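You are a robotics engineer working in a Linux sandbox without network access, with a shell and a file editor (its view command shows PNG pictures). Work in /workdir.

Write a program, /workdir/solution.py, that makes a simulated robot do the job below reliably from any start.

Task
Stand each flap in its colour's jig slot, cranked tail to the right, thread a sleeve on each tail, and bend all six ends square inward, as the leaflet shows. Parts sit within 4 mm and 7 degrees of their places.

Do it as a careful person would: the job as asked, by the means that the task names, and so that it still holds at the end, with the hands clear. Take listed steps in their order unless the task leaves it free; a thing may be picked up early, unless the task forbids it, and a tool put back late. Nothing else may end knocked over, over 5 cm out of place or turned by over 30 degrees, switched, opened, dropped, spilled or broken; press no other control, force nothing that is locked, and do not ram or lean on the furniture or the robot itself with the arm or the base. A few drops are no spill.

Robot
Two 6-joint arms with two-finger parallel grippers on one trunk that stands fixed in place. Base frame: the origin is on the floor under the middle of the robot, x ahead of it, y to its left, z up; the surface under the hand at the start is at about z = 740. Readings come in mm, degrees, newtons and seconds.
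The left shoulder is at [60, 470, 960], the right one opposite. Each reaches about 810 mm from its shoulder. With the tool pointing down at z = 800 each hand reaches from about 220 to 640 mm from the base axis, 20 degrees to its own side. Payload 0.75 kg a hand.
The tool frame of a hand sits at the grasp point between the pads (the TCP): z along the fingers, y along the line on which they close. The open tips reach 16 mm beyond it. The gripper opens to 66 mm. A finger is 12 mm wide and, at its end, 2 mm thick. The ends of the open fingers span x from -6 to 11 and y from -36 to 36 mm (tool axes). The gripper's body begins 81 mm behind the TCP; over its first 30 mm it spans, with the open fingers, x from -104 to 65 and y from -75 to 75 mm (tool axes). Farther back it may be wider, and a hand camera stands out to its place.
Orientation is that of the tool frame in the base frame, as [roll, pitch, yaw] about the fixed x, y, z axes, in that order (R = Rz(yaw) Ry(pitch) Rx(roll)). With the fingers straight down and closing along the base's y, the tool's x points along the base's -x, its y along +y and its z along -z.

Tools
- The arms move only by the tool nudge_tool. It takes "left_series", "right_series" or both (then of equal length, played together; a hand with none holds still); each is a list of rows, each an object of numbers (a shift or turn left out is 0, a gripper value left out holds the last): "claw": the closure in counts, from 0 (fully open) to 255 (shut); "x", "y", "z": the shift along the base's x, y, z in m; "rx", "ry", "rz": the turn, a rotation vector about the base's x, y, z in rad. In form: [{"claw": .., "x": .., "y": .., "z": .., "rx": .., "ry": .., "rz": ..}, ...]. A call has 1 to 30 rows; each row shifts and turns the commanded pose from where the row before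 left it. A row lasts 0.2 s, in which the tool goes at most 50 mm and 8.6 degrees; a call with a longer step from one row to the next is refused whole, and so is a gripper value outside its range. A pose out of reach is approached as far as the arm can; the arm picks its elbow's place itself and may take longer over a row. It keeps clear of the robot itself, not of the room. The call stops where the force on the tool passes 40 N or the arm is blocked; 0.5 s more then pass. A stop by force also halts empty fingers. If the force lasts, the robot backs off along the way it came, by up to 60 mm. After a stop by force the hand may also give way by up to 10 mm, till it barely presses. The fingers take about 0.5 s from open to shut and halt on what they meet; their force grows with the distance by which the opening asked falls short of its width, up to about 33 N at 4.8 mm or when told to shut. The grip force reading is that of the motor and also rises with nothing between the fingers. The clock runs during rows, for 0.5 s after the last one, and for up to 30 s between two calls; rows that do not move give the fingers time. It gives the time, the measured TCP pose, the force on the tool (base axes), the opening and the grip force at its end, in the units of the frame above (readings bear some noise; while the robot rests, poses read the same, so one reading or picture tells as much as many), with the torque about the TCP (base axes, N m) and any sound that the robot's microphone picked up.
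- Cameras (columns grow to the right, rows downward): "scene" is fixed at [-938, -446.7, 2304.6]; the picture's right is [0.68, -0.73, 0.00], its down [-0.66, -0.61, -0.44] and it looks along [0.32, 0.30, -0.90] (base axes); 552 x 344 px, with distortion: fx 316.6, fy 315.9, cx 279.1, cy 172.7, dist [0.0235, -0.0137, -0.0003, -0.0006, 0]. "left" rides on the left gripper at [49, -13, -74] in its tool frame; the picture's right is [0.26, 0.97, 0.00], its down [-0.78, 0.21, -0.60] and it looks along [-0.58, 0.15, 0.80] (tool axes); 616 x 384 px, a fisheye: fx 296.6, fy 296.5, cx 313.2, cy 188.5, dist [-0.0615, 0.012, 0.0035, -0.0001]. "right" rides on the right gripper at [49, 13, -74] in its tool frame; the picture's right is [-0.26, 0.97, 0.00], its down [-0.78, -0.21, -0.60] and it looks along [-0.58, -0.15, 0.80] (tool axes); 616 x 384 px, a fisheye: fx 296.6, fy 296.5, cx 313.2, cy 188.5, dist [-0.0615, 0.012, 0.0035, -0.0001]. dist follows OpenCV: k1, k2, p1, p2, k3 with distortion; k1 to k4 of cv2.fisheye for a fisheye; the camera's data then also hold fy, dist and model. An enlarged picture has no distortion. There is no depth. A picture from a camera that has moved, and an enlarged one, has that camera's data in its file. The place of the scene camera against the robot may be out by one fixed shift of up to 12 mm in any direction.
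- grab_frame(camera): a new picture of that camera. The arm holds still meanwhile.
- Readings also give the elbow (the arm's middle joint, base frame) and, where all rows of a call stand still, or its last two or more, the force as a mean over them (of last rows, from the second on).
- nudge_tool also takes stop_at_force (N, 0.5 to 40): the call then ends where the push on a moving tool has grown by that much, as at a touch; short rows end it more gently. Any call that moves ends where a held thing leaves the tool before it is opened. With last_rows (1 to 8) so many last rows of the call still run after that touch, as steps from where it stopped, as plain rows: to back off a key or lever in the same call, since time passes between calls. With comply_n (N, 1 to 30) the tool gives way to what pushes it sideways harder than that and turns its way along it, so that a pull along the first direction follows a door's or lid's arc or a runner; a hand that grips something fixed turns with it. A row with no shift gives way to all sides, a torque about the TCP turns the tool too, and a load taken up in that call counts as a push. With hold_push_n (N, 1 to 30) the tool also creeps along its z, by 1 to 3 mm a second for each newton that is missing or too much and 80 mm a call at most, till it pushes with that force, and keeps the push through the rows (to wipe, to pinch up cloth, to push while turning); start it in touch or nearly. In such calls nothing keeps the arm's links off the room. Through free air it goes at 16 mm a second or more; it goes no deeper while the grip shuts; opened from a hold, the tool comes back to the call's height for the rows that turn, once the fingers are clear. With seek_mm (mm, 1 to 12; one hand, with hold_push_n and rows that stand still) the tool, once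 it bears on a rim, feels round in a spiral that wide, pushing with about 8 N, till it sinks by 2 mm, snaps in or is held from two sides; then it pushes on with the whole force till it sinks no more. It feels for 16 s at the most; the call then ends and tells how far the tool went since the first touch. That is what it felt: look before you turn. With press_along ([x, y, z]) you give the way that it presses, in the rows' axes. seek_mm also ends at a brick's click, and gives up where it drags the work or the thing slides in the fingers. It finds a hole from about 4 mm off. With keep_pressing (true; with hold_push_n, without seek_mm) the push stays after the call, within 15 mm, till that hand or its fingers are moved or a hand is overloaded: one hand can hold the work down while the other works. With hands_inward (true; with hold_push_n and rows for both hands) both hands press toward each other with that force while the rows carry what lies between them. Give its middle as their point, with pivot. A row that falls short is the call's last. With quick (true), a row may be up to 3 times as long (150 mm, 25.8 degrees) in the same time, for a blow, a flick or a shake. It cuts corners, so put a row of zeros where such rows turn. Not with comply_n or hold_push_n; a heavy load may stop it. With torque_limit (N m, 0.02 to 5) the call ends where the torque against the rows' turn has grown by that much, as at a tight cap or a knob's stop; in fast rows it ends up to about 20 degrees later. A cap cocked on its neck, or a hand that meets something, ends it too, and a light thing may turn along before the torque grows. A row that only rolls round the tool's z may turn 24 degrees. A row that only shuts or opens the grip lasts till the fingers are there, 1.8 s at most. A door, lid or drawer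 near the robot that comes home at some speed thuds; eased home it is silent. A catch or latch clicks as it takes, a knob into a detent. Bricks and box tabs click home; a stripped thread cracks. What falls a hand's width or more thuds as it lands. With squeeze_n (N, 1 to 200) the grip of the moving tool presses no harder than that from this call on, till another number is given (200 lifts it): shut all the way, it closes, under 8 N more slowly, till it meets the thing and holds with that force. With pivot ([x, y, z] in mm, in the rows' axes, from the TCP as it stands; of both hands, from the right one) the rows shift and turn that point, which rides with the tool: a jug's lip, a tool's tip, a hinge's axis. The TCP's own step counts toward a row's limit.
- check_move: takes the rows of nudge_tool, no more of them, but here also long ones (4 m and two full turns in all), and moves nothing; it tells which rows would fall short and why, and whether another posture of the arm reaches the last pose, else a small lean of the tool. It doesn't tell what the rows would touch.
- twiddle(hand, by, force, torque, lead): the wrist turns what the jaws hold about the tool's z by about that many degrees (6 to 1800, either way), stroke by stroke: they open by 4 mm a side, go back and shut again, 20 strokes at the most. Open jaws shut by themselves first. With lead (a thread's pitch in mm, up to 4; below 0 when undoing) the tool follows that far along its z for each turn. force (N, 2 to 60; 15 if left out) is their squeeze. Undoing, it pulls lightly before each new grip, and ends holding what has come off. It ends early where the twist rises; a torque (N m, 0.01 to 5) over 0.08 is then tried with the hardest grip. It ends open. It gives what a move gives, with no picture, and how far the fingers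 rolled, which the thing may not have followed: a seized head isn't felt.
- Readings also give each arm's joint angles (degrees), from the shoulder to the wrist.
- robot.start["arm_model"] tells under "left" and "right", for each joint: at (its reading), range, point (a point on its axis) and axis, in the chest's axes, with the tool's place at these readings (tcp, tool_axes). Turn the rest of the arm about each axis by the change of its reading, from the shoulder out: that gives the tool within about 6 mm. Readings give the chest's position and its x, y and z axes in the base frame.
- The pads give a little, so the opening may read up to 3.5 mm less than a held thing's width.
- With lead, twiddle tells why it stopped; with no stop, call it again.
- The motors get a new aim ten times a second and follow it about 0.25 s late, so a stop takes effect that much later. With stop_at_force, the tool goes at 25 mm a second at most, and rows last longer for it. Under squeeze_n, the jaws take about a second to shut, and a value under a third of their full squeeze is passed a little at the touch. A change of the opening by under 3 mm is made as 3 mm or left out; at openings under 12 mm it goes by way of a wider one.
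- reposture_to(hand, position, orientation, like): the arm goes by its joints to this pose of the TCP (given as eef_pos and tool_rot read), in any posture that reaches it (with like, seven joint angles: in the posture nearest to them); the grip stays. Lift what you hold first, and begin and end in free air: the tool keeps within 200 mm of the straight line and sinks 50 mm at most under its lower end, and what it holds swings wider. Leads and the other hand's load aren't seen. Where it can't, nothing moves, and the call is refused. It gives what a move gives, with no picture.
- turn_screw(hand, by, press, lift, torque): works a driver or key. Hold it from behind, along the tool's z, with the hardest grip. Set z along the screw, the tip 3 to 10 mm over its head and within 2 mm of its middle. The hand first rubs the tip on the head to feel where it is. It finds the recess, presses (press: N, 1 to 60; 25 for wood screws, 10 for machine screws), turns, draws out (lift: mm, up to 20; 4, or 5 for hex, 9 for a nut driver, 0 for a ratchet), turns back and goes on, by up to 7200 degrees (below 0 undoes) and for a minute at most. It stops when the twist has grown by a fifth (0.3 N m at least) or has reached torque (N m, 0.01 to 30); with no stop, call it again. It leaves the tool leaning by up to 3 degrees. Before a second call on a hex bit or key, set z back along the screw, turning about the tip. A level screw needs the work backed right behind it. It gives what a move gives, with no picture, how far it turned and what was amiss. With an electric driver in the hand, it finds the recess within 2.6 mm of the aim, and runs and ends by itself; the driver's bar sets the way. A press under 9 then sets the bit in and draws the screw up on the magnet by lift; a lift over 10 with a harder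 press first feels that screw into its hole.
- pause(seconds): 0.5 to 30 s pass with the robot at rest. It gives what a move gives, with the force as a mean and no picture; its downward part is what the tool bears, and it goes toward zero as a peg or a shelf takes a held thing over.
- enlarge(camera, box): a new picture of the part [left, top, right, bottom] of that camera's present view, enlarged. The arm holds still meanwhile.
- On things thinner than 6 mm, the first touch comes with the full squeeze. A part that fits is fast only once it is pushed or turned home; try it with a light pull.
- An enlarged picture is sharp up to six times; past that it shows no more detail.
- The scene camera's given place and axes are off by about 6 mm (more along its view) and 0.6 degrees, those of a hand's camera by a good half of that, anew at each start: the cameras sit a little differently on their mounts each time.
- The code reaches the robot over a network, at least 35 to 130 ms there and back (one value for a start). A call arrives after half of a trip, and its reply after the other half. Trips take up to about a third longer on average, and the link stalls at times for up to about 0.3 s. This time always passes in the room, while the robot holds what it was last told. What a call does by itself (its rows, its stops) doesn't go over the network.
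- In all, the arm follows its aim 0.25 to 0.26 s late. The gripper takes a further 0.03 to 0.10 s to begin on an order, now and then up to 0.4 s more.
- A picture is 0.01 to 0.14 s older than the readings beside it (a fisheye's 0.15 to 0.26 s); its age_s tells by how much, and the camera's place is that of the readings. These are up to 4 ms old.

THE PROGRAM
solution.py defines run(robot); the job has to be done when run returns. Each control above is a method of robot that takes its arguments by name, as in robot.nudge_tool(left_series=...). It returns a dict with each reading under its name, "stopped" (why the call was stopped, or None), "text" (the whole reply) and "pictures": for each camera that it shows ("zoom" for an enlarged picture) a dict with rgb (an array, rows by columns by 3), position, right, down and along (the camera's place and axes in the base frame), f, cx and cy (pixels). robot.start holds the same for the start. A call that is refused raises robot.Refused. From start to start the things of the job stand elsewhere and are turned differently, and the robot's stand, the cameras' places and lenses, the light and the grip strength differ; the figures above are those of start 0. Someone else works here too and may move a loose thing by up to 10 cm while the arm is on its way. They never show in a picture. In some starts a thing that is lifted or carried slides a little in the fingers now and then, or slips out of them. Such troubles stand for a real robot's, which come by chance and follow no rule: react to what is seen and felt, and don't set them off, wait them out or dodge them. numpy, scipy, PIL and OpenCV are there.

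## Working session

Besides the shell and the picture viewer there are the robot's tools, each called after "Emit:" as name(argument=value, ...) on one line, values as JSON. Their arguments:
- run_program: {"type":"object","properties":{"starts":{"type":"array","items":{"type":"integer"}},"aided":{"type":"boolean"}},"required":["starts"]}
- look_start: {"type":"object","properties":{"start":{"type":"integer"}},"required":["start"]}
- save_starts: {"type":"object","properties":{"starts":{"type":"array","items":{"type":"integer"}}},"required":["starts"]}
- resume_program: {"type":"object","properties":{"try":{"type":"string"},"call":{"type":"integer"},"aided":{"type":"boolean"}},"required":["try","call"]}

Start 0 reads:
t: 0.0
left_eef_pos: [313.9, 164.1, 1060.5]
left_tool_rot: [179.1, -0.8, 179.8]
left_wrist_force: [0.9, 0.2, 0.5]
left_torque: [-0.05, 0.02, -0.01]
left_gripper_width: 66.0
left_finger_force: 0.0
left_joint angles: [50.3, 8.3, 0.0, 79.5, 0.1, 93.5, 50.1]
left_elbow: [125.2, 391.0, 1248.1]
right_eef_pos: [325.1, -138.8, 1020.1]
right_tool_rot: [-179.0, -0.7, -179.9]
right_wrist_force: [-0.5, -0.4, -0.7]
right_torque: [-0.02, 0.03, -0.01]
right_gripper_width: 66.0
right_finger_force: 0.0
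right_joint angles: [51.4, 13.7, 0.0, 79.6, -0.1, 87.9, 51.2]
right_elbow: [141.1, -369.1, 1237.0]
chest position: [-0.1, 0.2, 960.0]
chest axes: [[1.0, 0.0, 0.0], [0.0, 1.0, 0.0], [0.0, 0.0, 1.0]]
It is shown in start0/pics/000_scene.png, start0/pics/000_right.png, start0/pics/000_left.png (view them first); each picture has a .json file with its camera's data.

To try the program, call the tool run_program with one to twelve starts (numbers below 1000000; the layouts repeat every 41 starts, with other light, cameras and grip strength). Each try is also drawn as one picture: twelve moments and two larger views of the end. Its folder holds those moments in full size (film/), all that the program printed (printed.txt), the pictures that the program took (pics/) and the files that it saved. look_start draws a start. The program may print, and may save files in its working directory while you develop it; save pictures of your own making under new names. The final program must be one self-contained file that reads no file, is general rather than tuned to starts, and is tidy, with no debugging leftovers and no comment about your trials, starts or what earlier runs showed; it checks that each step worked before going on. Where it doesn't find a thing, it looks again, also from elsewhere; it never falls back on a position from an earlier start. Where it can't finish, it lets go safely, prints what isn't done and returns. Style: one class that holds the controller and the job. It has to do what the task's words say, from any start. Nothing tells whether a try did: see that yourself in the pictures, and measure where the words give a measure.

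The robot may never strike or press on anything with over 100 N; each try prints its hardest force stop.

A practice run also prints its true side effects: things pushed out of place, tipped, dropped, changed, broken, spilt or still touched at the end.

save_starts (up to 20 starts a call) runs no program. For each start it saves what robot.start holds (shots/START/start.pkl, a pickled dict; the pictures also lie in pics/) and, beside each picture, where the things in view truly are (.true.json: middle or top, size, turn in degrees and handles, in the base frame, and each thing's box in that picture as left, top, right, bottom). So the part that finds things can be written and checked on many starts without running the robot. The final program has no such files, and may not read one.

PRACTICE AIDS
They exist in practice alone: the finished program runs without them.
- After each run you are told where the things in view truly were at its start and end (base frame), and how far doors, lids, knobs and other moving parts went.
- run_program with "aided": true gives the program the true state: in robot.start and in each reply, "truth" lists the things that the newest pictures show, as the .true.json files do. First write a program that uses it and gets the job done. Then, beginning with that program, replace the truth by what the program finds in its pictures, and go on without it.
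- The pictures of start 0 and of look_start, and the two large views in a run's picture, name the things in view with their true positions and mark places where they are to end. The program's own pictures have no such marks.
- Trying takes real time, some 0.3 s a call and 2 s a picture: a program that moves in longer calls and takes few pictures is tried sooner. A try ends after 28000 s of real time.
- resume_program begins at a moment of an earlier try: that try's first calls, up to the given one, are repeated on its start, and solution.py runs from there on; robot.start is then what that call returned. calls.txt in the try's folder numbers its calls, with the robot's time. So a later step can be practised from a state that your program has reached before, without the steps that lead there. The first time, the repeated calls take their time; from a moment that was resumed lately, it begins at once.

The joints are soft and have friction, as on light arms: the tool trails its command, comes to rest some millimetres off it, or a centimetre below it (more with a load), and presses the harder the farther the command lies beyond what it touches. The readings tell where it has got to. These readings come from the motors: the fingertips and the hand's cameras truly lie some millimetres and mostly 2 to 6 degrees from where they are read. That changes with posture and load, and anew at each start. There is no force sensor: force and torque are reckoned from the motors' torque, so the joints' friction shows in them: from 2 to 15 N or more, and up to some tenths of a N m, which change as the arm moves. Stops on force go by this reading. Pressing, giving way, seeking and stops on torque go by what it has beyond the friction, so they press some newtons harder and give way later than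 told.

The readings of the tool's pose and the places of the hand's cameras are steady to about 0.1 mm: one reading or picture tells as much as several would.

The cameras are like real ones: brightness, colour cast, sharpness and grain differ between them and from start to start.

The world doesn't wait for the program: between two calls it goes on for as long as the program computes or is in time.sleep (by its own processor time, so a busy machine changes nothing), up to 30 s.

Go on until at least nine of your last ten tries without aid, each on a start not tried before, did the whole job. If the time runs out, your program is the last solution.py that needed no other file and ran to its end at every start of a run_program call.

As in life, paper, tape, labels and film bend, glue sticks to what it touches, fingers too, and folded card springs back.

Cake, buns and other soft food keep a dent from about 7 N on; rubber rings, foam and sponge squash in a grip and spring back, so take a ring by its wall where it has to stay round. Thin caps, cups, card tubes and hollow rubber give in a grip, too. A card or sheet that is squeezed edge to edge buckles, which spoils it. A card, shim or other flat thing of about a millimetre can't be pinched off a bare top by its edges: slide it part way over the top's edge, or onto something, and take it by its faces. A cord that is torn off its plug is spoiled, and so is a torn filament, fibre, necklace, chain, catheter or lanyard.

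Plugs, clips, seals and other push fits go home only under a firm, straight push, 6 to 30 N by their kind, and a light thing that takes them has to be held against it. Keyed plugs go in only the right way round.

```bash
cd /workdir; ls -laR . | head -50; cat start0/pics/*.json; nproc; free -g
```

```text
.:
total 16
drwxr-xr-x  4 agent agent 4096 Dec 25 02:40 .
drwxr-xr-x 22 root  root  4096 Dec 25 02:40 ..
drwxr-xr-x  2 agent agent 4096 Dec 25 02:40 pics
drwxr-xr-x  3 agent agent 4096 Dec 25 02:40 start0

./pics:
total 8
drwxr-xr-x 2 agent agent 4096 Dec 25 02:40 .
drwxr-xr-x 4 agent agent 4096 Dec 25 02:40 ..

./start0:
total 12
drwxr-xr-x 3 agent agent 4096 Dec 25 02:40 .
drwxr-xr-x 4 agent agent 4096 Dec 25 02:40 ..
drwxr-xr-x 2 agent agent 4096 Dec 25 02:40 pics

./start0/pics:
total 968
drwxr-xr-x 2 agent agent   4096 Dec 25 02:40 .
drwxr-xr-x 3 agent agent   4096 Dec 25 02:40 ..
-rw-r--r-- 1 agent agent    272 Jan  1  1970 000_left.json
-rw-r--r-- 1 agent agent 312440 Jan  1  1970 000_left.png
-rw-r--r-- 1 agent agent    271 Jan  1  1970 000_right.json
-rw-r--r-- 1 agent agent 312838 Jan  1  1970 000_right.png
-rw-r--r-- 1 agent agent    276 Jan  1  1970 000_scene.json
-rw-r--r-- 1 agent agent 339813 Jan  1  1970 000_scene.png
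{"position": [265.1, 148.9, 1134.4], "right": [-0.2527, 0.9674, 0.0192], "down": [0.7842, 0.1932, 0.5896], "along": [0.5666, 0.1641, -0.8075], "f": 296.6, "cx": 313.2, "cy": 188.5, "fy": 296.5, "dist": [-0.0615, 0.012, 0.0035, -0.0001], "model": "fisheye", "age_s": 0.256}{"position": [277.7, -125.7, 1095.0], "right": [0.254, 0.967, -0.0189], "down": [0.7827, -0.194, 0.5914], "along": [0.5682, -0.165, -0.8062], "f": 296.6, "cx": 313.2, "cy": 188.5, "fy": 296.5, "dist": [-0.0615, 0.012, 0.0035, -0.0001], "model": "fisheye", "age_s": 0.178}{"position": [-938.0, -446.7, 2304.6], "right": [0.6837, -0.7298, 0.0], "down": [-0.6564, -0.615, -0.437], "along": [0.3189, 0.2988, -0.8995], "f": 316.6, "cx": 279.1, "cy": 172.7, "fy": 315.9, "dist": [0.0235, -0.0137, -0.0003, -0.0006, 0], "model": "radial", "age_s": 0.116}2
               total        used        free      shared  buff/cache   available
Mem:               3           0           3           0           0           3
Swap:              0           0           0
```

View /workdir/start0/pics/000_scene.png

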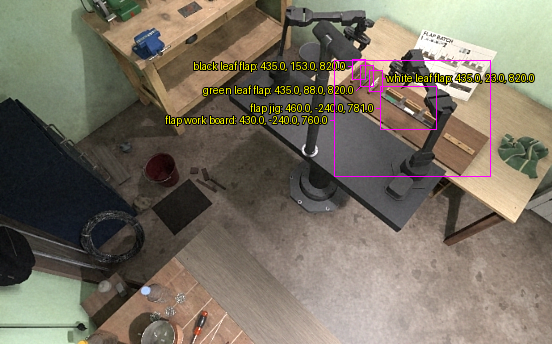

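View /workdir/start0/pics/000_right.png

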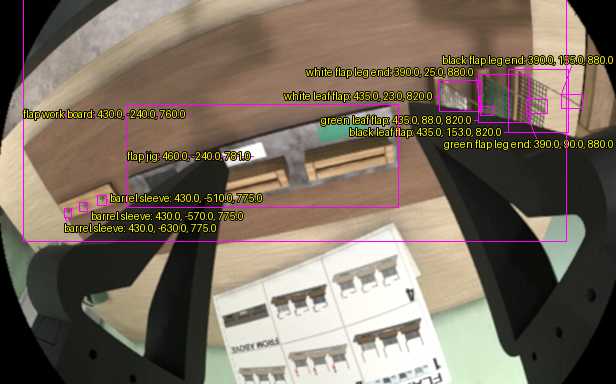

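View /workdir/start0/pics/000_left.png

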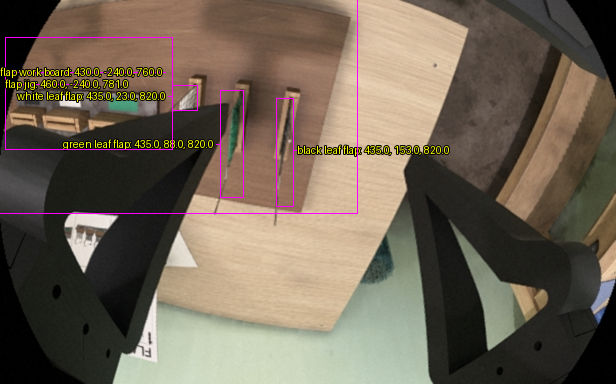

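Emit:
save_starts(starts=[0,1,2,3,4,5,6,7,8,9,10,11,12,13,14,15,16,17,18,19])

```text
shots/0: start.pkl, pics/000_scene.true.json, pics/000_right.true.json, pics/000_left.true.json
shots/1: start.pkl, pics/000_scene.true.json, pics/000_right.true.json, pics/000_left.true.json
shots/2: start.pkl, pics/000_scene.true.json, pics/000_right.true.json, pics/000_left.true.json
shots/3: start.pkl, pics/000_scene.true.json, pics/000_right.true.json, pics/000_left.true.json
shots/4: start.pkl, pics/000_scene.true.json, pics/000_right.true.json, pics/000_left.true.json
shots/5: start.pkl, pics/000_scene.true.json, pics/000_right.true.json, pics/000_left.true.json
shots/6: start.pkl, pics/000_scene.true.json, pics/000_right.true.json, pics/000_left.true.json
shots/7: start.pkl, pics/000_scene.true.json, pics/000_right.true.json, pics/000_left.true.json
shots/8: start.pkl, pics/000_scene.true.json, pics/000_right.true.json, pics/000_left.true.json
shots/9: start.pkl, pics/000_scene.true.json, pics/000_right.true.json, pics/000_left.true.json
shots/10: start.pkl, pics/000_scene.true.json, pics/000_right.true.json, pics/000_left.true.json
shots/11: start.pkl, pics/000_scene.true.json, pics/000_right.true.json, pics/000_left.true.json
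shots/12: start.pkl, pics/000_scene.true.json, pics/000_right.true.json, pics/000_left.true.json
shots/13: start.pkl, pics/000_scene.true.json, pics/000_right.true.json, pics/000_left.true.json
shots/14: start.pkl, pics/000_scene.true.json, pics/000_right.true.json, pics/000_left.true.json
shots/15: start.pkl, pics/000_scene.true.json, pics/000_right.true.json, pics/000_left.true.json
shots/16: start.pkl, pics/000_scene.true.json, pics/000_right.true.json, pics/000_left.true.json
shots/17: start.pkl, pics/000_scene.true.json, pics/000_right.true.json, pics/000_left.true.json
shots/18: start.pkl, pics/000_scene.true.json, pics/000_right.true.json, pics/000_left.true.json
shots/19: start.pkl, pics/000_scene.true.json, pics/000_right.true.json, pics/000_left.true.json
```

Emit:
look_start(start=1)

```text
t: 0.0
left_eef_pos: [315.2, 161.8, 1071.7]
left_tool_rot: [179.1, -0.8, 179.8]
left_wrist_force: [0.9, 0.7, 0.3]
left_torque: [0.03, 0.01, 0.02]
left_gripper_width: 66.0
left_finger_force: 0.1
left_joint angles: [50.4, 8.9, 0.0, 76.4, 0.1, 95.9, 50.1]
left_elbow: [127.1, 389.2, 1247.0]
right_eef_pos: [334.3, -112.5, 1000.9]
right_tool_rot: [-179.1, -0.8, -179.8]
right_wrist_force: [0.2, -0.3, 0.2]
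right_torque: [-0.01, -0.01, 0.01]
right_gripper_width: 66.0
right_finger_force: 0.0
right_joint angles: [52.5, 19.3, 0.0, 75.0, 0.1, 86.8, 52.2]
right_elbow: [155.0, -347.0, 1222.9]
chest position: [0.1, -0.1, 960.1]
chest axes: [[1.0, 0.0, 0.0], [0.0, 1.0, 0.0], [0.0, 0.0, 1.0]]
pictures: runs/002_start1/pics/000_scene.png, runs/002_start1/pics/000_right.png, runs/002_start1/pics/000_left.png
```

```bash
cd /workdir; for c in scene right left; do echo $c; cat shots/0/pics/000_$c.true.json; echo; done; python3 -c "
import pickle
d=pickle.load(open('shots/0/start.pkl','rb'))
for k,v in d.items():
    if k=='pictures':
        for c,p in v.items(): print(c,{a:(b if a!='rgb' else b.shape) for a,b in p.items()})
    else: print(k,':',v)
"; python3 -V; pip list 2>/dev/null
```

```text
scene
{"time_s": 0.0, "things": [{"name": "green leaf flap", "centre": [435.0, 88.0, 820.0], "size": [93.0, 2.0, 125.0], "yaw": 0.0, "tilt": 3, "foot_top_z": [758.0, 883.0], "box": [360, 65, 373, 86]}, {"name": "barrel sleeve", "centre": [430.0, -510.0, 775.0], "size": [9.0, 9.0, 15.0], "yaw": -90.0, "tilt": 0, "foot_top_z": [768.0, 783.0]}, {"name": "white leaf flap", "centre": [435.0, 23.0, 820.0], "size": [93.0, 2.0, 125.0], "yaw": 0.0, "tilt": 3, "foot_top_z": [758.0, 883.0], "box": [369, 70, 382, 91]}, {"name": "barrel sleeve", "centre": [430.0, -570.0, 775.0], "size": [9.0, 9.0, 15.0], "yaw": -90.0, "tilt": 0, "foot_top_z": [768.0, 783.0]}, {"name": "black leaf flap", "centre": [435.0, 153.0, 820.0], "size": [93.0, 2.0, 125.0], "yaw": 0.0, "tilt": 3, "foot_top_z": [758.0, 883.0], "box": [352, 59, 365, 79]}, {"name": "barrel sleeve", "centre": [430.0, -630.0, 775.0], "size": [9.0, 9.0, 15.0], "yaw": -90.0, "tilt": 0, "foot_top_z": [768.0, 783.0]}, {"name": "black flap leg end", "centre":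 [390.0, 155.0, 880.0], "moves": "turns", "axis": [0.0, 1.0, -0.05], "pivot": [390.0, 155.0, 864.0], "now": -0.0, "shut_open": [-110.0, 110.0]}, {"name": "green flap leg end", "centre": [390.0, 90.0, 880.0], "moves": "turns", "axis": [0.0, 1.0, -0.05], "pivot": [390.0, 90.0, 864.0], "now": -0.0, "shut_open": [-110.0, 110.0]}, {"name": "white flap leg end", "centre": [390.0, 25.0, 880.0], "moves": "turns", "axis": [0.0, 1.0, -0.05], "pivot": [390.0, 25.0, 864.0], "now": 0.0, "shut_open": [-110.0, 110.0]}, {"name": "flap jig", "centre": [460.0, -240.0, 781.0], "size": [390.0, 90.0, 46.0], "yaw": -90.0, "tilt": 0, "foot_top_z": [758.0, 804.0], "box": [380, 86, 436, 129]}, {"name": "flap work board", "centre": [430.0, -240.0, 760.0], "size": [880.0, 320.0, 40.0], "yaw": -90.0, "tilt": 0, "foot_top_z": [740.0, 780.0], "box": [334, 60, 490, 176]}]}
right
{"time_s": 0.0, "things": [{"name": "green leaf flap", "centre": [435.0, 88.0, 820.0], "size": [93.0, 2.0, 125.0], "yaw": 0.0, "tilt": 3, "foot_top_z": [758.0, 883.0], "box": [478, 74, 529, 122]}, {"name": "barrel sleeve", "centre": [430.0, -510.0, 775.0], "size": [9.0, 9.0, 15.0], "yaw": -90.0, "tilt": 0, "foot_top_z": [768.0, 783.0], "box": [97, 195, 106, 205]}, {"name": "white leaf flap", "centre": [435.0, 23.0, 820.0], "size": [93.0, 2.0, 125.0], "yaw": 0.0, "tilt": 3, "foot_top_z": [758.0, 883.0], "box": [439, 80, 481, 111]}, {"name": "barrel sleeve", "centre": [430.0, -570.0, 775.0], "size": [9.0, 9.0, 15.0], "yaw": -90.0, "tilt": 0, "foot_top_z": [768.0, 783.0], "box": [79, 202, 87, 211]}, {"name": "black leaf flap", "centre": [435.0, 153.0, 820.0], "size": [93.0, 2.0, 125.0], "yaw": 0.0, "tilt": 3, "foot_top_z": [758.0, 883.0], "box": [508, 69, 568, 132]}, {"name": "barrel sleeve", "centre": [430.0, -630.0, 775.0], "size":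 [9.0, 9.0, 15.0], "yaw": -90.0, "tilt": 0, "foot_top_z": [768.0, 783.0], "box": [64, 208, 71, 217]}, {"name": "black flap leg end", "centre": [390.0, 155.0, 880.0], "moves": "turns", "axis": [0.0, 1.0, -0.05], "pivot": [390.0, 155.0, 864.0], "now": -0.0, "shut_open": [-110.0, 110.0], "box": [561, 94, 582, 108]}, {"name": "green flap leg end", "centre": [390.0, 90.0, 880.0], "moves": "turns", "axis": [0.0, 1.0, -0.05], "pivot": [390.0, 90.0, 864.0], "now": -0.0, "shut_open": [-110.0, 110.0], "box": [526, 99, 547, 113]}, {"name": "white flap leg end", "centre": [390.0, 25.0, 880.0], "moves": "turns", "axis": [0.0, 1.0, -0.05], "pivot": [390.0, 25.0, 864.0], "now": 0.0, "shut_open": [-110.0, 110.0], "box": [480, 106, 493, 115]}, {"name": "flap jig", "centre": [460.0, -240.0, 781.0], "size": [390.0, 90.0, 46.0], "yaw": -90.0, "tilt": 0, "foot_top_z": [758.0, 804.0], "box": [127, 104, 398, 207]}, {"name": "flap work board", "centre": [430.0, -240.0, 760.0], "size": [880.0, 320.0, 40.0], "yaw": -90.0, "tilt": 0, "foot_top_z": [740.0, 780.0], "box": [23, -10, 566, 241]}]}
left
{"time_s": 0.0, "things": [{"name": "green leaf flap", "centre": [435.0, 88.0, 820.0], "size": [93.0, 2.0, 125.0], "yaw": 0.0, "tilt": 3, "foot_top_z": [758.0, 883.0], "box": [220, 90, 243, 197]}, {"name": "barrel sleeve", "centre": [430.0, -510.0, 775.0], "size": [9.0, 9.0, 15.0], "yaw": -90.0, "tilt": 0, "foot_top_z": [768.0, 783.0]}, {"name": "white leaf flap", "centre": [435.0, 23.0, 820.0], "size": [93.0, 2.0, 125.0], "yaw": 0.0, "tilt": 3, "foot_top_z": [758.0, 883.0], "box": [172, 85, 197, 110]}, {"name": "barrel sleeve", "centre": [430.0, -570.0, 775.0], "size": [9.0, 9.0, 15.0], "yaw": -90.0, "tilt": 0, "foot_top_z": [768.0, 783.0]}, {"name": "black leaf flap", "centre": [435.0, 153.0, 820.0], "size":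 [93.0, 2.0, 125.0], "yaw": 0.0, "tilt": 3, "foot_top_z": [758.0, 883.0], "box": [276, 98, 293, 206]}, {"name": "barrel sleeve", "centre": [430.0, -630.0, 775.0], "size": [9.0, 9.0, 15.0], "yaw": -90.0, "tilt": 0, "foot_top_z": [768.0, 783.0]}, {"name": "black flap leg end", "centre": [390.0, 155.0, 880.0], "moves": "turns", "axis": [0.0, 1.0, -0.05], "pivot": [390.0, 155.0, 864.0], "now": -0.0, "shut_open": [-110.0, 110.0]}, {"name": "green flap leg end", "centre": [390.0, 90.0, 880.0], "moves": "turns", "axis": [0.0, 1.0, -0.05], "pivot": [390.0, 90.0, 864.0], "now": -0.0, "shut_open": [-110.0, 110.0]}, {"name": "white flap leg end", "centre": [390.0, 25.0, 880.0], "moves": "turns", "axis": [0.0, 1.0, -0.05], "pivot": [390.0, 25.0, 864.0], "now": 0.0, "shut_open": [-110.0, 110.0]}, {"name": "flap jig", "centre": [460.0, -240.0, 781.0], "size": [390.0, 90.0, 46.0], "yaw": -90.0, "tilt": 0, "foot_top_z": [758.0, 804.0], "box": [5, 37, 172, 149]}, {"name": "flap work board", "centre": [430.0, -240.0, 760.0], "size": [880.0, 320.0, 40.0], "yaw": -90.0, "tilt": 0, "foot_top_z": [740.0, 780.0], "box": [-6, -68, 357, 213]}]}
stopped : None
text : t: 0.0
left_eef_pos: [313.9, 164.1, 1060.5]
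left_tool_rot: [179.1, -0.8, 179.8]
left_wrist_force: [0.9, 0.2, 0.5]
left_torque: [-0.05, 0.02, -0.01]
left_gripper_width: 66.0
left_finger_force: 0.0
left_joint angles: [50.3, 8.3, 0.0, 79.5, 0.1, 93.5, 50.1]
left_elbow: [125.2, 391.0, 1248.1]
right_eef_pos: [325.1, -138.8, 1020.1]
right_tool_rot: [-179.0, -0.7, -179.9]
right_wrist_force: [-0.5, -0.4, -0.7]
right_torque: [-0.02, 0.03, -0.01]
right_gripper_width: 66.0
right_finger_force: 0.0
right_joint angles: [51.4, 13.7, 0.0, 79.6, -0.1, 87.9, 51.2]
right_elbow: [141.1, -369.1, 1237.0]
chest position: [-0.1, 0.2, 960.0]
chest axes: [[1.0, 0.0, 0.0], [0.0, 1.0, 0.0], [0.0, 0.0, 1.0]]
t : 0.0
left_eef_pos : [313.9, 164.1, 1060.5]
left_tool_rot : [179.1, -0.8, 179.8]
left_wrist_force : [0.9, 0.2, 0.5]
left_torque : [-0.05, 0.02, -0.01]
left_gripper_width : 66.0
left_finger_force : 0.0
left_joint angles : [50.3, 8.3, 0.0, 79.5, 0.1, 93.5, 50.1]
left_elbow : [125.2, 391.0, 1248.1]
right_eef_pos : [325.1, -138.8, 1020.1]
right_tool_rot : [-179.0, -0.7, -179.9]
right_wrist_force : [-0.5, -0.4, -0.7]
right_torque : [-0.02, 0.03, -0.01]
right_gripper_width : 66.0
right_finger_force : 0.0
right_joint angles : [51.4, 13.7, 0.0, 79.6, -0.1, 87.9, 51.2]
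right_elbow : [141.1, -369.1, 1237.0]
chest position : [-0.1, 0.2, 960.0]
chest axes : [[1.0, 0.0, 0.0], [0.0, 1.0, 0.0], [0.0, 0.0, 1.0]]
scene {'position': array([-938. , -446.7, 2304.6]), 'right': array([ 0.6837, -0.7298,  0.    ]), 'down': array([-0.6564, -0.615 , -0.437 ]), 'along': array([ 0.3189,  0.2988, -0.8995]), 'f': 316.6, 'cx': 279.1, 'cy': 172.7, 'fy': 315.9, 'dist': array([ 0.0235, -0.0137, -0.0003, -0.0006,  0.    ]), 'model': 'radial', 'age_s': 0.116, 'rgb': (344, 552, 3)}
right {'position': array([ 277.7, -125.7, 1095. ]), 'right': array([ 0.254 ,  0.967 , -0.0189]), 'down': array([ 0.7827, -0.194 ,  0.5914]), 'along': array([ 0.5682, -0.165 , -0.8062]), 'f': 296.6, 'cx': 313.2, 'cy': 188.5, 'fy': 296.5, 'dist': array([-0.0615,  0.012 ,  0.0035, -0.0001]), 'model': 'fisheye', 'age_s': 0.178, 'rgb': (384, 616, 3)}
left {'position': array([ 265.1,  148.9, 1134.4]), 'right': array([-0.2527,  0.9674,  0.0192]), 'down': array([0.7842, 0.1932, 0.5896]), 'along': array([ 0.5666,  0.1641, -0.8075]), 'f': 296.6, 'cx': 313.2, 'cy': 188.5, 'fy': 296.5, 'dist': array([-0.0615,  0.012 ,  0.0035, -0.0001]), 'model': 'fisheye', 'age_s': 0.256, 'rgb': (384, 616, 3)}
arm_model : {'left': {'at': [50.29, 8.27, 0.0, 79.47, 0.05, 93.48, 50.07], 'range': [[-175.0, 175.0], [-104.0, 70.0], [0.0, 0.0], [2.0, 178.0], [-175.0, 175.0], [-105.0, 126.0], [-175.0, 175.0]], 'point': [[60.0, 470.0, -48.0], [60.0, 470.0, 0.0], [60.0, 470.0, 0.0], [125.2, 391.5, 288.3], [252.9, 237.7, 296.2], [316.7, 160.9, 300.2], [315.2, 162.5, 195.5]], 'axis': [[0.0, 0.0, -1.0], [0.7693, 0.6388, 0.0], [0.0, 0.0, 0.0], [0.7693, 0.6388, 0.0], [-0.6383, 0.7687, -0.0395], [0.7694, 0.6388, -0.0009], [0.0142, -0.0156, 0.9998]], 'slides': [False, False, False, False, False, False, False], 'tcp': [313.9, 164.0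, 100.5], 'tool_axes': [[-0.9999, 0.0031, 0.0134], [0.0034, 0.9999, 0.0156], [-0.0134, 0.0156, -0.9998]]}, 'right': {'at': [51.36, 13.72, 0.0, 79.65, -0.07, 87.86, 51.18], 'range': [[-175.0, 175.0], [-104.0, 70.0], [0.0, 0.0], [2.0, 178.0], [-175.0, 175.0], [-105.0, 126.0], [-175.0, 175.0]], 'point': [[60.0, -470.0, -48.1], [60.0, -470.0, 0.0], [60.0, -470.0, 0.0], [140.6, -369.2, 277.3], [265.2, -213.3, 265.6], [327.6, -135.3, 259.7], [326.3, -137.2, 155.0]], 'axis': [[0.0, 0.0, 1.0], [-0.781, 0.6245, 0.0], [0.0, 0.0, 0.0], [-0.781, 0.6245, 0.0], [0.6234, 0.7797, -0.0588], [-0.7811, 0.6244, -0.0012], [-0.0125, -0.0175, -0.9998]], 'slides': [False, False, False, False, False, False, False], 'tcp': [325.2, -138.8, 60.0], 'tool_axes': [[-0.9999, -0.0022, 0.0117], [-0.0024, 0.9998, -0.0174], [-0.0117, -0.0175, -0.9998]]}}
Python 3.13.15
```

View /workdir/runs/002_start1/pics/000_scene.png

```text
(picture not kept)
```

View /workdir/runs/002_start1/pics/000_right.png

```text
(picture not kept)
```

Emit:
save_starts(starts=[20,21,22,23,24,25,26,27,28,29,30,31,32,33,34,35,36,37,38,39])

```text
shots/20: start.pkl, pics/000_scene.true.json, pics/000_right.true.json, pics/000_left.true.json
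shots/21: start.pkl, pics/000_scene.true.json, pics/000_right.true.json, pics/000_left.true.json
shots/22: start.pkl, pics/000_scene.true.json, pics/000_right.true.json, pics/000_left.true.json
shots/23: start.pkl, pics/000_scene.true.json, pics/000_right.true.json, pics/000_left.true.json
shots/24: start.pkl, pics/000_scene.true.json, pics/000_right.true.json, pics/000_left.true.json
shots/25: start.pkl, pics/000_scene.true.json, pics/000_right.true.json, pics/000_left.true.json
shots/26: start.pkl, pics/000_scene.true.json, pics/000_right.true.json, pics/000_left.true.json
shots/27: start.pkl, pics/000_scene.true.json, pics/000_right.true.json, pics/000_left.true.json
shots/28: start.pkl, pics/000_scene.true.json, pics/000_right.true.json, pics/000_left.true.json
shots/29: start.pkl, pics/000_scene.true.json, pics/000_right.true.json, pics/000_left.true.json
shots/30: start.pkl, pics/000_scene.true.json, pics/000_right.true.json, pics/000_left.true.json
shots/31: start.pkl, pics/000_scene.true.json, pics/000_right.true.json, pics/000_left.true.json
shots/32: start.pkl, pics/000_scene.true.json, pics/000_right.true.json, pics/000_left.true.json
shots/33: start.pkl, pics/000_scene.true.json, pics/000_right.true.json, pics/000_left.true.json
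shots/34: start.pkl, pics/000_scene.true.json, pics/000_right.true.json, pics/000_left.true.json
shots/35: start.pkl, pics/000_scene.true.json, pics/000_right.true.json, pics/000_left.true.json
shots/36: start.pkl, pics/000_scene.true.json, pics/000_right.true.json, pics/000_left.true.json
shots/37: start.pkl, pics/000_scene.true.json, pics/000_right.true.json, pics/000_left.true.json
shots/38: start.pkl, pics/000_scene.true.json, pics/000_right.true.json, pics/000_left.true.json
shots/39: start.pkl, pics/000_scene.true.json, pics/000_right.true.json, pics/000_left.true.json
```

```bash
cd /workdir; cat > tab.py <<'E'
import json,pickle,glob
for s in range(40):
    try: d=json.load(open(f'shots/{s}/pics/000_scene.true.json'))['things']
    except Exception as e: continue
    st=pickle.load(open(f'shots/{s}/start.pkl','rb'))
    o=[]
    for t in d:
        if 'end' in t['name']: continue
        o.append(f"{t['name'].split()[0][:3]+t['name'].split()[-1][:2]} {t['centre']} y{t['yaw']:.0f} t{t['tilt']}".replace('.0',''))
    print(s,' | '.join(sorted(o)))
    print('    ',st['left_eef_pos'],st['right_eef_pos'],st['chest position'],st['pictures']['scene']['position'],st['pictures']['right']['f'],st['pictures']['right']['rgb'].shape, st['arm_model']['right']['point'][1])
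E
python3 tab.py
```

```text
0 barsl [430, -510, 775] y-90 t0 | barsl [430, -570, 775] y-90 t0 | barsl [430, -630, 775] y-90 t0 | blafl [435, 153, 820] y0 t3 | flabo [430, -240, 760] y-90 t0 | flaji [460, -240, 781] y-90 t0 | grefl [435, 88, 820] y0 t3 | whifl [435, 23, 820] y0 t3
     [313.9, 164.1, 1060.5] [325.1, -138.8, 1020.1] [-0.1, 0.2, 960.0] [-938.  -446.7 2304.6] 296.6 (384, 616, 3) [60.0, -470.0, 0.0]
1 barsl [430, -520, 775] y-90 t0 | barsl [430, -580, 775] y-90 t0 | blafl [435, 203, 820] y0 t3 | flabo [430, -190, 760] y-90 t0 | flaji [460, -190, 781] y-90 t0 | grefl [435, 138, 820] y0 t3 | whifl [435, 73, 820] y0 t3
     [315.2, 161.8, 1071.7] [334.3, -112.5, 1000.9] [0.1, -0.1, 960.1] [-122.1 1099.2 1881.3] 296.6 (384, 616, 3) [60.0, -470.0, 0.0]
2 barsl [480, -460, 775] y-90 t0 | blafl [485, 203, 820] y0 t3 | flabo [480, -190, 760] y-90 t0 | flaji [510, -190, 781] y-90 t0 | grefl [485, 138, 820] y0 t3 | whifl [485, 73, 820] y0 t3
     [308.6, 174.4, 1100.9] [280.0, -68.4, 1061.1] [-0.1, 0.2, 960.1] [  98.7  276.4 2311. ] 296.6 (384, 616, 3) [60.0, -470.0, 0.0]
3 barsl [430, -570, 775] y-90 t0 | barsl [430, -630, 775] y-90 t0 | blafl [435, 153, 820] y0 t3 | flabo [430, -240, 760] y-90 t0 | flaji [460, -240, 781] y-90 t0 | grefl [435, 88, 820] y0 t3 | whifl [435, 23, 820] y0 t3
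     [325.2, 138.7, 1010.8] [259.4, -128.0, 1085.8] [0.1, 0.1, 960.1] [-1258.6   665.   1922.4] 296.6 (384, 616, 3) [60.0, -470.0, 0.0]
4 barsl [430, -560, 775] y-90 t0 | barsl [430, -620, 775] y-90 t0 | barsl [430, -680, 775] y-90 t0 | blafl [435, 103, 820] y0 t3 | flabo [430, -290, 760] y-90 t0 | flaji [460, -290, 781] y-90 t0 | grefl [435, 38, 820] y0 t3 | whifl [435, -27, 820] y0 t3
     [386.9, 157.0, 975.1] [317.6, -155.0, 1035.6] [-0.0, 0.1, 960.2] [-710.6  321.1 2305.2] 296.6 (384, 616, 3) [60.0, -470.0, 0.0]
5 barsl [430, -570, 775] y-90 t0 | barsl [430, -630, 775] y-90 t0 | blafl [435, 153, 820] y0 t3 | flabo [430, -240, 760] y-90 t0 | flaji [460, -240, 781] y-90 t0 | grefl [435, 88, 820] y0 t3 | whifl [435, 23, 820] y0 t3
     [263.0, 122.5, 1068.2] [334.5, -110.2, 974.6] [0.1, -0.1, 959.9] [-333.8 1230.  2233.8] 296.6 (384, 616, 3) [60.0, -470.0, 0.0]
6 barsl [480, -460, 775] y-90 t0 | barsl [480, -520, 775] y-90 t0 | barsl [480, -580, 775] y-90 t0 | blafl [485, 203, 820] y0 t3 | flabo [480, -190, 760] y-90 t0 | flaji [510, -190, 781] y-90 t0 | grefl [485, 138, 820] y0 t3 | whifl [485, 73, 820] y0 t3
     [316.9, 158.1, 1057.8] [340.2, -89.5, 996.3] [-0.0, 0.1, 959.9] [-1323.1   780.   1808.6] 296.6 (384, 616, 3) [60.0, -470.0, 0.0]
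7 barsl [430, -510, 775] y-90 t0 | barsl [430, -570, 775] y-90 t0 | barsl [430, -630, 775] y-90 t0 | blafl [435, 153, 820] y0 t3 | flabo [430, -240, 760] y-90 t0 | flaji [460, -240, 781] y-90 t0 | grefl [435, 88, 820] y0 t3 | whifl [435, 23, 820] y0 t3
     [311.0, 170.2, 1090.5] [322.5, -144.2, 1037.1] [-0.1, 0.1, 960.1] [-895.  -628.9 2247.4] 296.6 (384, 616, 3) [60.0, -470.0, 0.0]
8 barsl [430, -510, 775] y-90 t0 | barsl [430, -570, 775] y-90 t0 | barsl [430, -630, 775] y-90 t0 | blafl [435, 153, 820] y0 t3 | flabo [430, -240, 760] y-90 t0 | flaji [460, -240, 781] y-90 t0 | flale [716, -164, 873] y-92 t0 | grefl [435, 88, 820] y0 t3 | whifl [435, 23, 820] y0 t3
     [322.4, 145.1, 1002.4] [328.7, -128.8, 1031.2] [-0.1, -0.1, 959.9] [-143.3 -402.2 2319.3] 296.6 (384, 616, 3) [60.0, -470.0, 0.0]
9 barsl [430, -460, 775] y-90 t0 | barsl [430, -520, 775] y-90 t0 | barsl [430, -580, 775] y-90 t0 | blafl [435, 203, 820] y0 t3 | flabo [430, -190, 760] y-90 t0 | flaji [460, -190, 781] y-90 t0 | grefl [435, 138, 820] y0 t3 | whifl [435, 73, 820] y0 t3
     [312.2, 167.0, 1040.3] [332.8, -117.4, 1028.5] [-0.0, 0.2, 960.0] [-375.6 -605.2 2320.9] 296.6 (384, 616, 3) [60.0, -470.0, 0.0]
10 barsl [430, -510, 775] y-90 t0 | barsl [430, -570, 775] y-90 t0 | barsl [430, -630, 775] y-90 t0 | blafl [435, 153, 820] y0 t3 | flabo [430, -240, 760] y-90 t0 | flaji [460, -240, 781] y-90 t0 | grefl [435, 88, 820] y0 t3 | whifl [435, 23, 820] y0 t3
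     [316.9, 157.4, 1058.4] [332.6, -118.6, 1040.6] [0.0, -0.0, 959.9] [-939.   978.7 1854.6] 296.6 (384, 616, 3) [60.0, -470.0, 0.0]
11 barsl [480, -410, 775] y-90 t0 | barsl [480, -470, 775] y-90 t0 | barsl [480, -530, 775] y-90 t0 | blafl [485, 253, 820] y0 t3 | flabo [480, -140, 760] y-90 t0 | flaji [510, -140, 781] y-90 t0 | grefl [485, 188, 820] y0 t3 | whifl [485, 123, 820] y0 t3
     [295.5, 196.0, 1095.1] [345.1, -66.6, 973.6] [-0.1, 0.1, 960.1] [  191.  -1898.3  2221.9] 296.6 (384, 616, 3) [60.0, -470.0, 0.0]
12 blafl [435, 153, 820] y0 t3 | flabo [430, -240, 760] y-90 t0 | flaji [460, -240, 781] y-90 t0 | grefl [435, 88, 820] y0 t3 | whifl [435, 23, 820] y0 t3
     [321.2, 147.8, 1052.6] [259.6, -127.6, 1091.1] [-0.2, -0.1, 960.2] [ 305.4 1034.6 1727.6] 296.6 (384, 616, 3) [60.0, -470.0, 0.0]
13 barsl [480, -460, 775] y-90 t0 | barsl [480, -520, 775] y-90 t0 | barsl [480, -580, 775] y-90 t0 | blafl [485, 203, 820] y0 t3 | flabo [480, -190, 760] y-90 t0 | flaji [510, -190, 781] y-90 t0 | grefl [485, 138, 820] y0 t3 | whifl [485, 73, 820] y0 t3
     [306.2, 179.5, 1095.6] [334.4, -111.2, 1007.8] [-0.1, 0.0, 960.0] [-1332.2   902.9  1691.4] 296.6 (384, 616, 3) [60.0, -470.0, 0.0]
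14 blafl [485, 203, 820] y0 t3 | flabo [480, -190, 760] y-90 t0 | flaji [510, -190, 781] y-90 t0 | grefl [485, 138, 820] y0 t3 | whifl [485, 73, 820] y0 t3
     [379.3, 267.6, 1042.5] [340.9, -91.3, 1039.2] [0.0, 0.0, 959.8] [-772.4 -487.  2303.9] 296.6 (384, 616, 3) [60.0, -470.0, 0.0]
15 barsl [480, -530, 775] y-90 t0 | blafl [485, 253, 820] y0 t3 | flabo [480, -140, 760] y-90 t0 | flaji [510, -140, 781] y-90 t0 | grefl [485, 188, 820] y0 t3 | whifl [485, 123, 820] y0 t3
     [467.3, 335.0, 1004.1] [344.3, -75.0, 1033.9] [-0.0, -0.0, 960.1] [-379. -673. 2262.] 296.6 (384, 616, 3) [60.0, -470.0, 0.0]
16 barsl [430, -510, 775] y-90 t0 | barsl [430, -570, 775] y-90 t0 | barsl [430, -630, 775] y-90 t0 | blafl [435, 153, 820] y0 t3 | flabo [430, -240, 760] y-90 t0 | flaji [460, -240, 781] y-90 t0 | grefl [435, 88, 820] y0 t3 | whifl [435, 23, 820] y0 t3
     [333.5, 117.9, 996.9] [367.3, -198.0, 1029.6] [-0.1, -0.1, 960.0] [-465.3 -791.5 2284.1] 296.6 (384, 616, 3) [60.0, -470.0, 0.0]
17 barsl [430, -460, 775] y-90 t0 | barsl [430, -520, 775] y-90 t0 | barsl [430, -580, 775] y-90 t0 | blafl [435, 203, 820] y0 t3 | flabo [430, -190, 760] y-90 t0 | flaji [460, -190, 781] y-90 t0 | grefl [435, 138, 820] y0 t3 | whifl [435, 73, 820] y0 t3
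     [312.4, 166.5, 1045.8] [341.7, -84.7, 1006.4] [-0.1, 0.2, 960.0] [-827.8 -526.9 2292.1] 296.6 (384, 616, 3) [60.0, -470.0, 0.0]
18 barsl [480, -630, 775] y-90 t0 | blafl [485, 153, 820] y0 t3 | flabo [480, -240, 760] y-90 t0 | flaji [510, -240, 781] y-90 t0 | grefl [485, 88, 820] y0 t3 | whifl [485, 23, 820] y0 t3
     [331.0, 124.4, 1002.4] [318.2, -154.5, 1040.8] [-0.0, -0.1, 960.0] [-1252.8   765.7  1823.1] 296.6 (384, 616, 3) [60.0, -470.0, 0.0]
19 blafl [485, 203, 820] y0 t3 | flabo [480, -190, 760] y-90 t0 | flaji [510, -190, 781] y-90 t0 | grefl [485, 138, 820] y0 t3 | whifl [485, 73, 820] y0 t3
     [356.3, 218.2, 1032.0] [336.8, -103.0, 974.8] [-0.0, 0.1, 960.0] [  61.2 1115.5 2324.9] 296.6 (384, 616, 3) [60.0, -470.0, 0.0]
20 barsl [480, -460, 775] y-90 t0 | barsl [480, -520, 775] y-90 t0 | barsl [480, -580, 775] y-90 t0 | blafl [485, 203, 820] y0 t3 | flabo [480, -190, 760] y-90 t0 | flaji [510, -190, 781] y-90 t0 | grefl [485, 138, 820] y0 t3 | whifl [485, 73, 820] y0 t3
     [259.2, 129.7, 1093.6] [334.6, -111.7, 1008.4] [0.2, 0.1, 960.1] [-128.7  380.7 2312.2] 296.6 (384, 616, 3) [60.0, -470.0, 0.0]
21 blafl [485, 203, 820] y0 t3 | flabo [480, -190, 760] y-90 t0 | flaji [510, -190, 781] y-90 t0 | grefl [485, 138, 820] y0 t3 | whifl [485, 73, 820] y0 t3
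     [379.1, 253.2, 1030.1] [333.3, -114.4, 975.1] [-0.1, -0.1, 960.1] [ 220.6 1202.7 1640.9] 296.6 (384, 616, 3) [60.0, -470.0, 0.0]
22 barsl [430, -510, 775] y-90 t0 | barsl [430, -570, 775] y-90 t0 | barsl [430, -630, 775] y-90 t0 | blafl [435, 153, 820] y0 t3 | flabo [430, -240, 760] y-90 t0 | flaji [460, -240, 781] y-90 t0 | grefl [435, 88, 820] y0 t3 | whifl [435, 23, 820] y0 t3
     [264.7, 118.7, 1085.9] [316.8, -157.8, 1048.6] [-0.1, 0.1, 959.9] [-775.8 -685.5 2287.5] 296.6 (384, 616, 3) [60.0, -470.0, 0.0]
23 barsl [430, -570, 775] y-90 t0 | barsl [430, -630, 775] y-90 t0 | blafl [435, 153, 820] y0 t3 | flabo [430, -240, 760] y-90 t0 | flaji [460, -240, 781] y-90 t0 | grefl [435, 88, 820] y0 t3 | whifl [435, 23, 820] y0 t3
     [318.2, 154.2, 1041.2] [261.2, -124.4, 1069.1] [-0.1, -0.0, 959.9] [-1031.3 -1078.4  1960.5] 296.6 (384, 616, 3) [60.0, -470.0, 0.0]
24 blafl [435, 153, 820] y0 t3 | flabo [430, -240, 760] y-90 t0 | flaji [460, -240, 781] y-90 t0 | grefl [435, 88, 820] y0 t3 | whifl [435, 23, 820] y0 t3
     [335.3, 112.8, 1011.5] [259.1, -128.7, 1076.0] [0.0, 0.2, 960.1] [-751.4 -479.8 2323. ] 296.6 (384, 616, 3) [60.0, -470.0, 0.0]
25 barsl [480, -460, 775] y-90 t0 | barsl [480, -520, 775] y-90 t0 | barsl [480, -580, 775] y-90 t0 | blafl [485, 203, 820] y0 t3 | flabo [480, -190, 760] y-90 t0 | flaji [510, -190, 781] y-90 t0 | grefl [485, 138, 820] y0 t3 | whifl [485, 73, 820] y0 t3
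     [379.4, 254.6, 1073.5] [341.7, -84.0, 973.5] [0.0, 0.1, 959.9] [-1207.2  1067.3  1602.5] 296.6 (384, 616, 3) [60.0, -470.0, 0.0]
26 barsl [430, -510, 775] y-90 t0 | barsl [430, -570, 775] y-90 t0 | barsl [430, -630, 775] y-90 t0 | blafl [435, 153, 820] y0 t3 | flabo [430, -240, 760] y-90 t0 | flaji [460, -240, 781] y-90 t0 | grefl [435, 88, 820] y0 t3 | whifl [435, 23, 820] y0 t3
     [321.9, 718.4, 966.4] [316.7, -157.1, 1081.9] [0.1, -0.1, 960.0] [-370.9  686.8 2236.5] 296.6 (384, 616, 3) [60.0, -470.0, 0.0]
27 barsl [430, -510, 775] y-90 t0 | barsl [430, -570, 775] y-90 t0 | barsl [430, -630, 775] y-90 t0 | blafl [435, 153, 820] y0 t3 | flabo [430, -240, 760] y-90 t0 | flaji [460, -240, 781] y-90 t0 | grefl [435, 88, 820] y0 t3 | whifl [435, 23, 820] y0 t3
     [387.0, 156.9, 974.9] [312.5, -165.8, 1071.1] [0.1, -0.0, 960.0] [-960.4 1031.2 1800. ] 296.6 (384, 616, 3) [60.0, -470.0, 0.0]
28 barsl [430, -560, 775] y-90 t0 | barsl [430, -620, 775] y-90 t0 | barsl [430, -680, 775] y-90 t0 | blafl [435, 103, 820] y0 t3 | flabo [430, -290, 760] y-90 t0 | flaji [460, -290, 781] y-90 t0 | grefl [435, 38, 820] y0 t3 | whifl [435, -27, 820] y0 t3
     [384.5, 161.7, 974.8] [350.9, -227.7, 1071.6] [0.2, -0.0, 960.1] [-1043.    737.5  1992.8] 296.6 (384, 616, 3) [60.0, -470.0, 0.0]
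29 barsl [430, -510, 775] y-90 t0 | barsl [430, -570, 775] y-90 t0 | barsl [430, -630, 775] y-90 t0 | blafl [435, 153, 820] y0 t3 | flabo [430, -240, 760] y-90 t0 | flaji [460, -240, 781] y-90 t0 | grefl [435, 88, 820] y0 t3 | whifl [435, 23, 820] y0 t3
     [314.6, 162.8, 1037.5] [316.8, -156.8, 1057.8] [0.0, -0.0, 960.1] [-698.8 -592.9 2333.2] 296.6 (384, 616, 3) [60.0, -470.0, 0.0]
30 barsl [430, -510, 775] y-90 t0 | barsl [430, -570, 775] y-90 t0 | barsl [430, -630, 775] y-90 t0 | blafl [435, 153, 820] y0 t3 | flabo [430, -240, 760] y-90 t0 | flaji [460, -240, 781] y-90 t0 | grefl [435, 88, 820] y0 t3 | whifl [435, 23, 820] y0 t3
     [273.0, 97.8, 1083.8] [331.1, -123.0, 1051.3] [-0.1, 0.2, 960.0] [-409.3 -690.7 2299.9] 296.6 (384, 616, 3) [60.0, -470.0, 0.0]
31 blafl [435, 153, 820] y0 t3 | flabo [430, -240, 760] y-90 t0 | flaji [460, -240, 781] y-90 t0 | grefl [435, 88, 820] y0 t3 | whifl [435, 23, 820] y0 t3
     [385.7, 158.9, 974.2] [273.0, -94.2, 1051.9] [-0.0, 0.1, 960.0] [-916.7 1023.3 1838.3] 296.6 (384, 616, 3) [60.0, -470.0, 0.0]
32 barsl [430, -510, 775] y-90 t0 | barsl [430, -570, 775] y-90 t0 | barsl [430, -630, 775] y-90 t0 | blafl [435, 153, 820] y0 t3 | flabo [430, -240, 760] y-90 t0 | flaji [460, -240, 781] y-90 t0 | flale [774, -261, 873] y-96 t0 | grefl [435, 88, 820] y0 t3 | whifl [435, 23, 820] y0 t3
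     [323.6, 720.2, 1066.8] [379.7, -173.0, 975.0] [-0.2, -0.0, 960.1] [-214.8 -494.6 2251.8] 296.6 (384, 616, 3) [60.0, -470.0, 0.0]
33 blafl [485, 253, 820] y0 t3 | flabo [480, -140, 760] y-90 t0 | flaji [510, -140, 781] y-90 t0 | grefl [485, 188, 820] y0 t3 | whifl [485, 123, 820] y0 t3
     [424.7, 250.9, 1012.1] [346.0, -66.5, 1001.6] [-0.0, 0.1, 960.1] [-767.2 -598.  2264.1] 296.6 (384, 616, 3) [60.0, -470.0, 0.0]
34 barsl [430, -610, 775] y-90 t0 | barsl [430, -670, 775] y-90 t0 | barsl [430, -730, 775] y-90 t0 | blafl [435, 53, 820] y0 t3 | flabo [430, -340, 760] y-90 t0 | flaji [460, -340, 781] y-90 t0 | flale [739, -382, 873] y-82 t0 | grefl [435, -12, 820] y0 t3 | whifl [435, -77, 820] y0 t3
     [344.3, 77.7, 1005.3] [371.0, -286.6, 1035.2] [0.0, 0.1, 960.1] [-887.7 -531.3 2302.2] 296.6 (384, 616, 3) [60.0, -470.0, 0.0]
35 barsl [530, -530, 775] y-90 t0 | blafl [535, 253, 820] y0 t3 | flabo [530, -140, 760] y-90 t0 | flaji [560, -140, 781] y-90 t0 | grefl [535, 188, 820] y0 t3 | whifl [535, 123, 820] y0 t3
     [351.1, 226.8, 1050.7] [346.3, -58.9, 973.6] [-0.2, -0.1, 960.0] [-588.5 -509.6 2287.7] 296.6 (384, 616, 3) [60.0, -470.0, 0.0]
36 barsl [480, -460, 775] y-90 t0 | barsl [480, -520, 775] y-90 t0 | barsl [480, -580, 775] y-90 t0 | blafl [485, 203, 820] y0 t3 | flabo [480, -190, 760] y-90 t0 | flaji [510, -190, 781] y-90 t0 | grefl [485, 138, 820] y0 t3 | whifl [485, 73, 820] y0 t3
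     [316.3, 159.0, 1051.9] [329.8, -125.0, 1019.1] [0.0, 0.0, 960.0] [-199.1  943.5 2026.2] 296.6 (384, 616, 3) [60.0, -470.0, 0.0]
37 barsl [430, -460, 775] y-90 t0 | barsl [430, -520, 775] y-90 t0 | barsl [430, -580, 775] y-90 t0 | blafl [435, 203, 820] y0 t3 | flabo [430, -190, 760] y-90 t0 | flaji [460, -190, 781] y-90 t0 | grefl [435, 138, 820] y0 t3 | whifl [435, 73, 820] y0 t3
     [320.2, 150.5, 1048.7] [333.0, -114.9, 974.8] [0.0, 0.1, 960.1] [-256.3 -559.6 2318.5] 296.6 (384, 616, 3) [60.0, -470.0, 0.0]
38 blafl [435, 153, 820] y0 t3 | flabo [430, -240, 760] y-90 t0 | flaji [460, -240, 781] y-90 t0 | grefl [435, 88, 820] y0 t3 | whifl [435, 23, 820] y0 t3
     [363.4, 206.0, 1033.7] [271.6, -99.2, 1081.0] [-0.1, 0.0, 960.1] [-820.9  841.9 2050.6] 296.6 (384, 616, 3) [60.0, -470.0, 0.0]
39 barsl [430, -460, 775] y-90 t0 | barsl [430, -520, 775] y-90 t0 | barsl [430, -580, 775] y-90 t0 | blafl [435, 203, 820] y0 t3 | flabo [430, -190, 760] y-90 t0 | flaji [460, -190, 781] y-90 t0 | flale [726, -86, 873] y-90 t0 | grefl [435, 138, 820] y0 t3 | whifl [435, 73, 820] y0 t3
     [315.4, 160.6, 1077.7] [392.9, -136.8, 974.1] [0.1, 0.2, 960.1] [-105.8 -534.2 2272.2] 296.6 (384, 616, 3) [60.0, -470.0, 0.0]
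```

```bash
cd /workdir; cat > base.py <<'E'
import numpy as np, cv2, pickle, time, os
from scipy.spatial.transform import Rotation as Rot
def rpy(r): return Rot.from_euler('xyz', r, degrees=True).as_matrix()
DOWN = np.array([[-1,0,0],[0,1,0],[0,0,-1.]])
def Rz(a): return Rot.from_euler('z',a,degrees=True).as_matrix()
def Ry(a): return Rot.from_euler('y',a,degrees=True).as_matrix()
def Rx(a): return Rot.from_euler('x',a,degrees=True).as_matrix()
class B:
    def __init__(s, robot):
        s.r = robot; s.last = robot.start
        s.cmd = {h:(np.array(s.last[h+'_eef_pos'],float), rpy(s.last[h+'_tool_rot'])) for h in ('left','right')}
        s.n=0
    def pose(s,h): return np.array(s.last[h+'_eef_pos'],float), rpy(s.last[h+'_tool_rot'])
    def rows(s,h,p,R,claw=None,step=40,astep=7,n=None):
        p0,R0 = s.cmd[h]
        d = np.array(p,float)-p0; rv = Rot.from_matrix(R@R0.T).as_rotvec()
        if n is None: n = max(1,int(np.ceil(max(np.linalg.norm(d)/step, np.degrees(np.linalg.norm(rv))/astep))))
        row = dict(x=d[0]/n/1e3,y=d[1]/n/1e3,z=d[2]/n/1e3,rx=rv[0]/n,ry=rv[1]/n,rz=rv[2]/n)
        if claw is not None: row['claw']=claw
        return [dict(row) for _ in range(n)]
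    def go(s,h,p,R,claw=None,step=40,astep=7,**k):
        rows=s.rows(h,p,R,claw,step,astep)
        for i in range(0,len(rows),30):
            s.last=s.r.nudge_tool(**{h+'_series':rows[i:i+30]},**k)
        s.cmd[h]=(np.array(p,float),R)
        q,Q=s.pose(h)
        print('go',h,np.round(p,1),'err',np.round(q-p,1),np.round(np.degrees(Rot.from_matrix(Q@R.T).as_rotvec()),1),'F',s.last[h+'_wrist_force'],s.last['stopped'],'t',s.last['t'])
        return s.last
E
cat > solution.py <<'E'
import sys; sys.path.insert(0,'/workdir')
from base import *
def run(robot):
    b=B(robot)
    print(os.getcwd())
    r=b.go('right',[430,-200,1000],Ry(-20)@DOWN)
    print(r['text']); print(r.keys(), r['pictures'].keys())
    robot.grab_frame(camera='right')
    r=robot.enlarge(camera='right',box=[158,92,458,292])
    print(r['text']); print({k:(v if k!='rgb' else v.shape) for k,v in r['pictures']['zoom'].items()})
    b.go('right',[560,-200,960],Ry(-35)@DOWN)
    robot.grab_frame(camera='right')
    b.go('right',[440,-240,880],DOWN)
    robot.grab_frame(camera='right')
    b.go('right',[440,-240,920],Ry(30)@DOWN)
    robot.grab_frame(camera='right')
    b.go('right',[430,-570,850],DOWN)
    robot.grab_frame(camera='right')
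    b.go('right',[435,-70,900],Rz(90)@DOWN)
    robot.grab_frame(camera='right')
E
```

```text
(no output)
```

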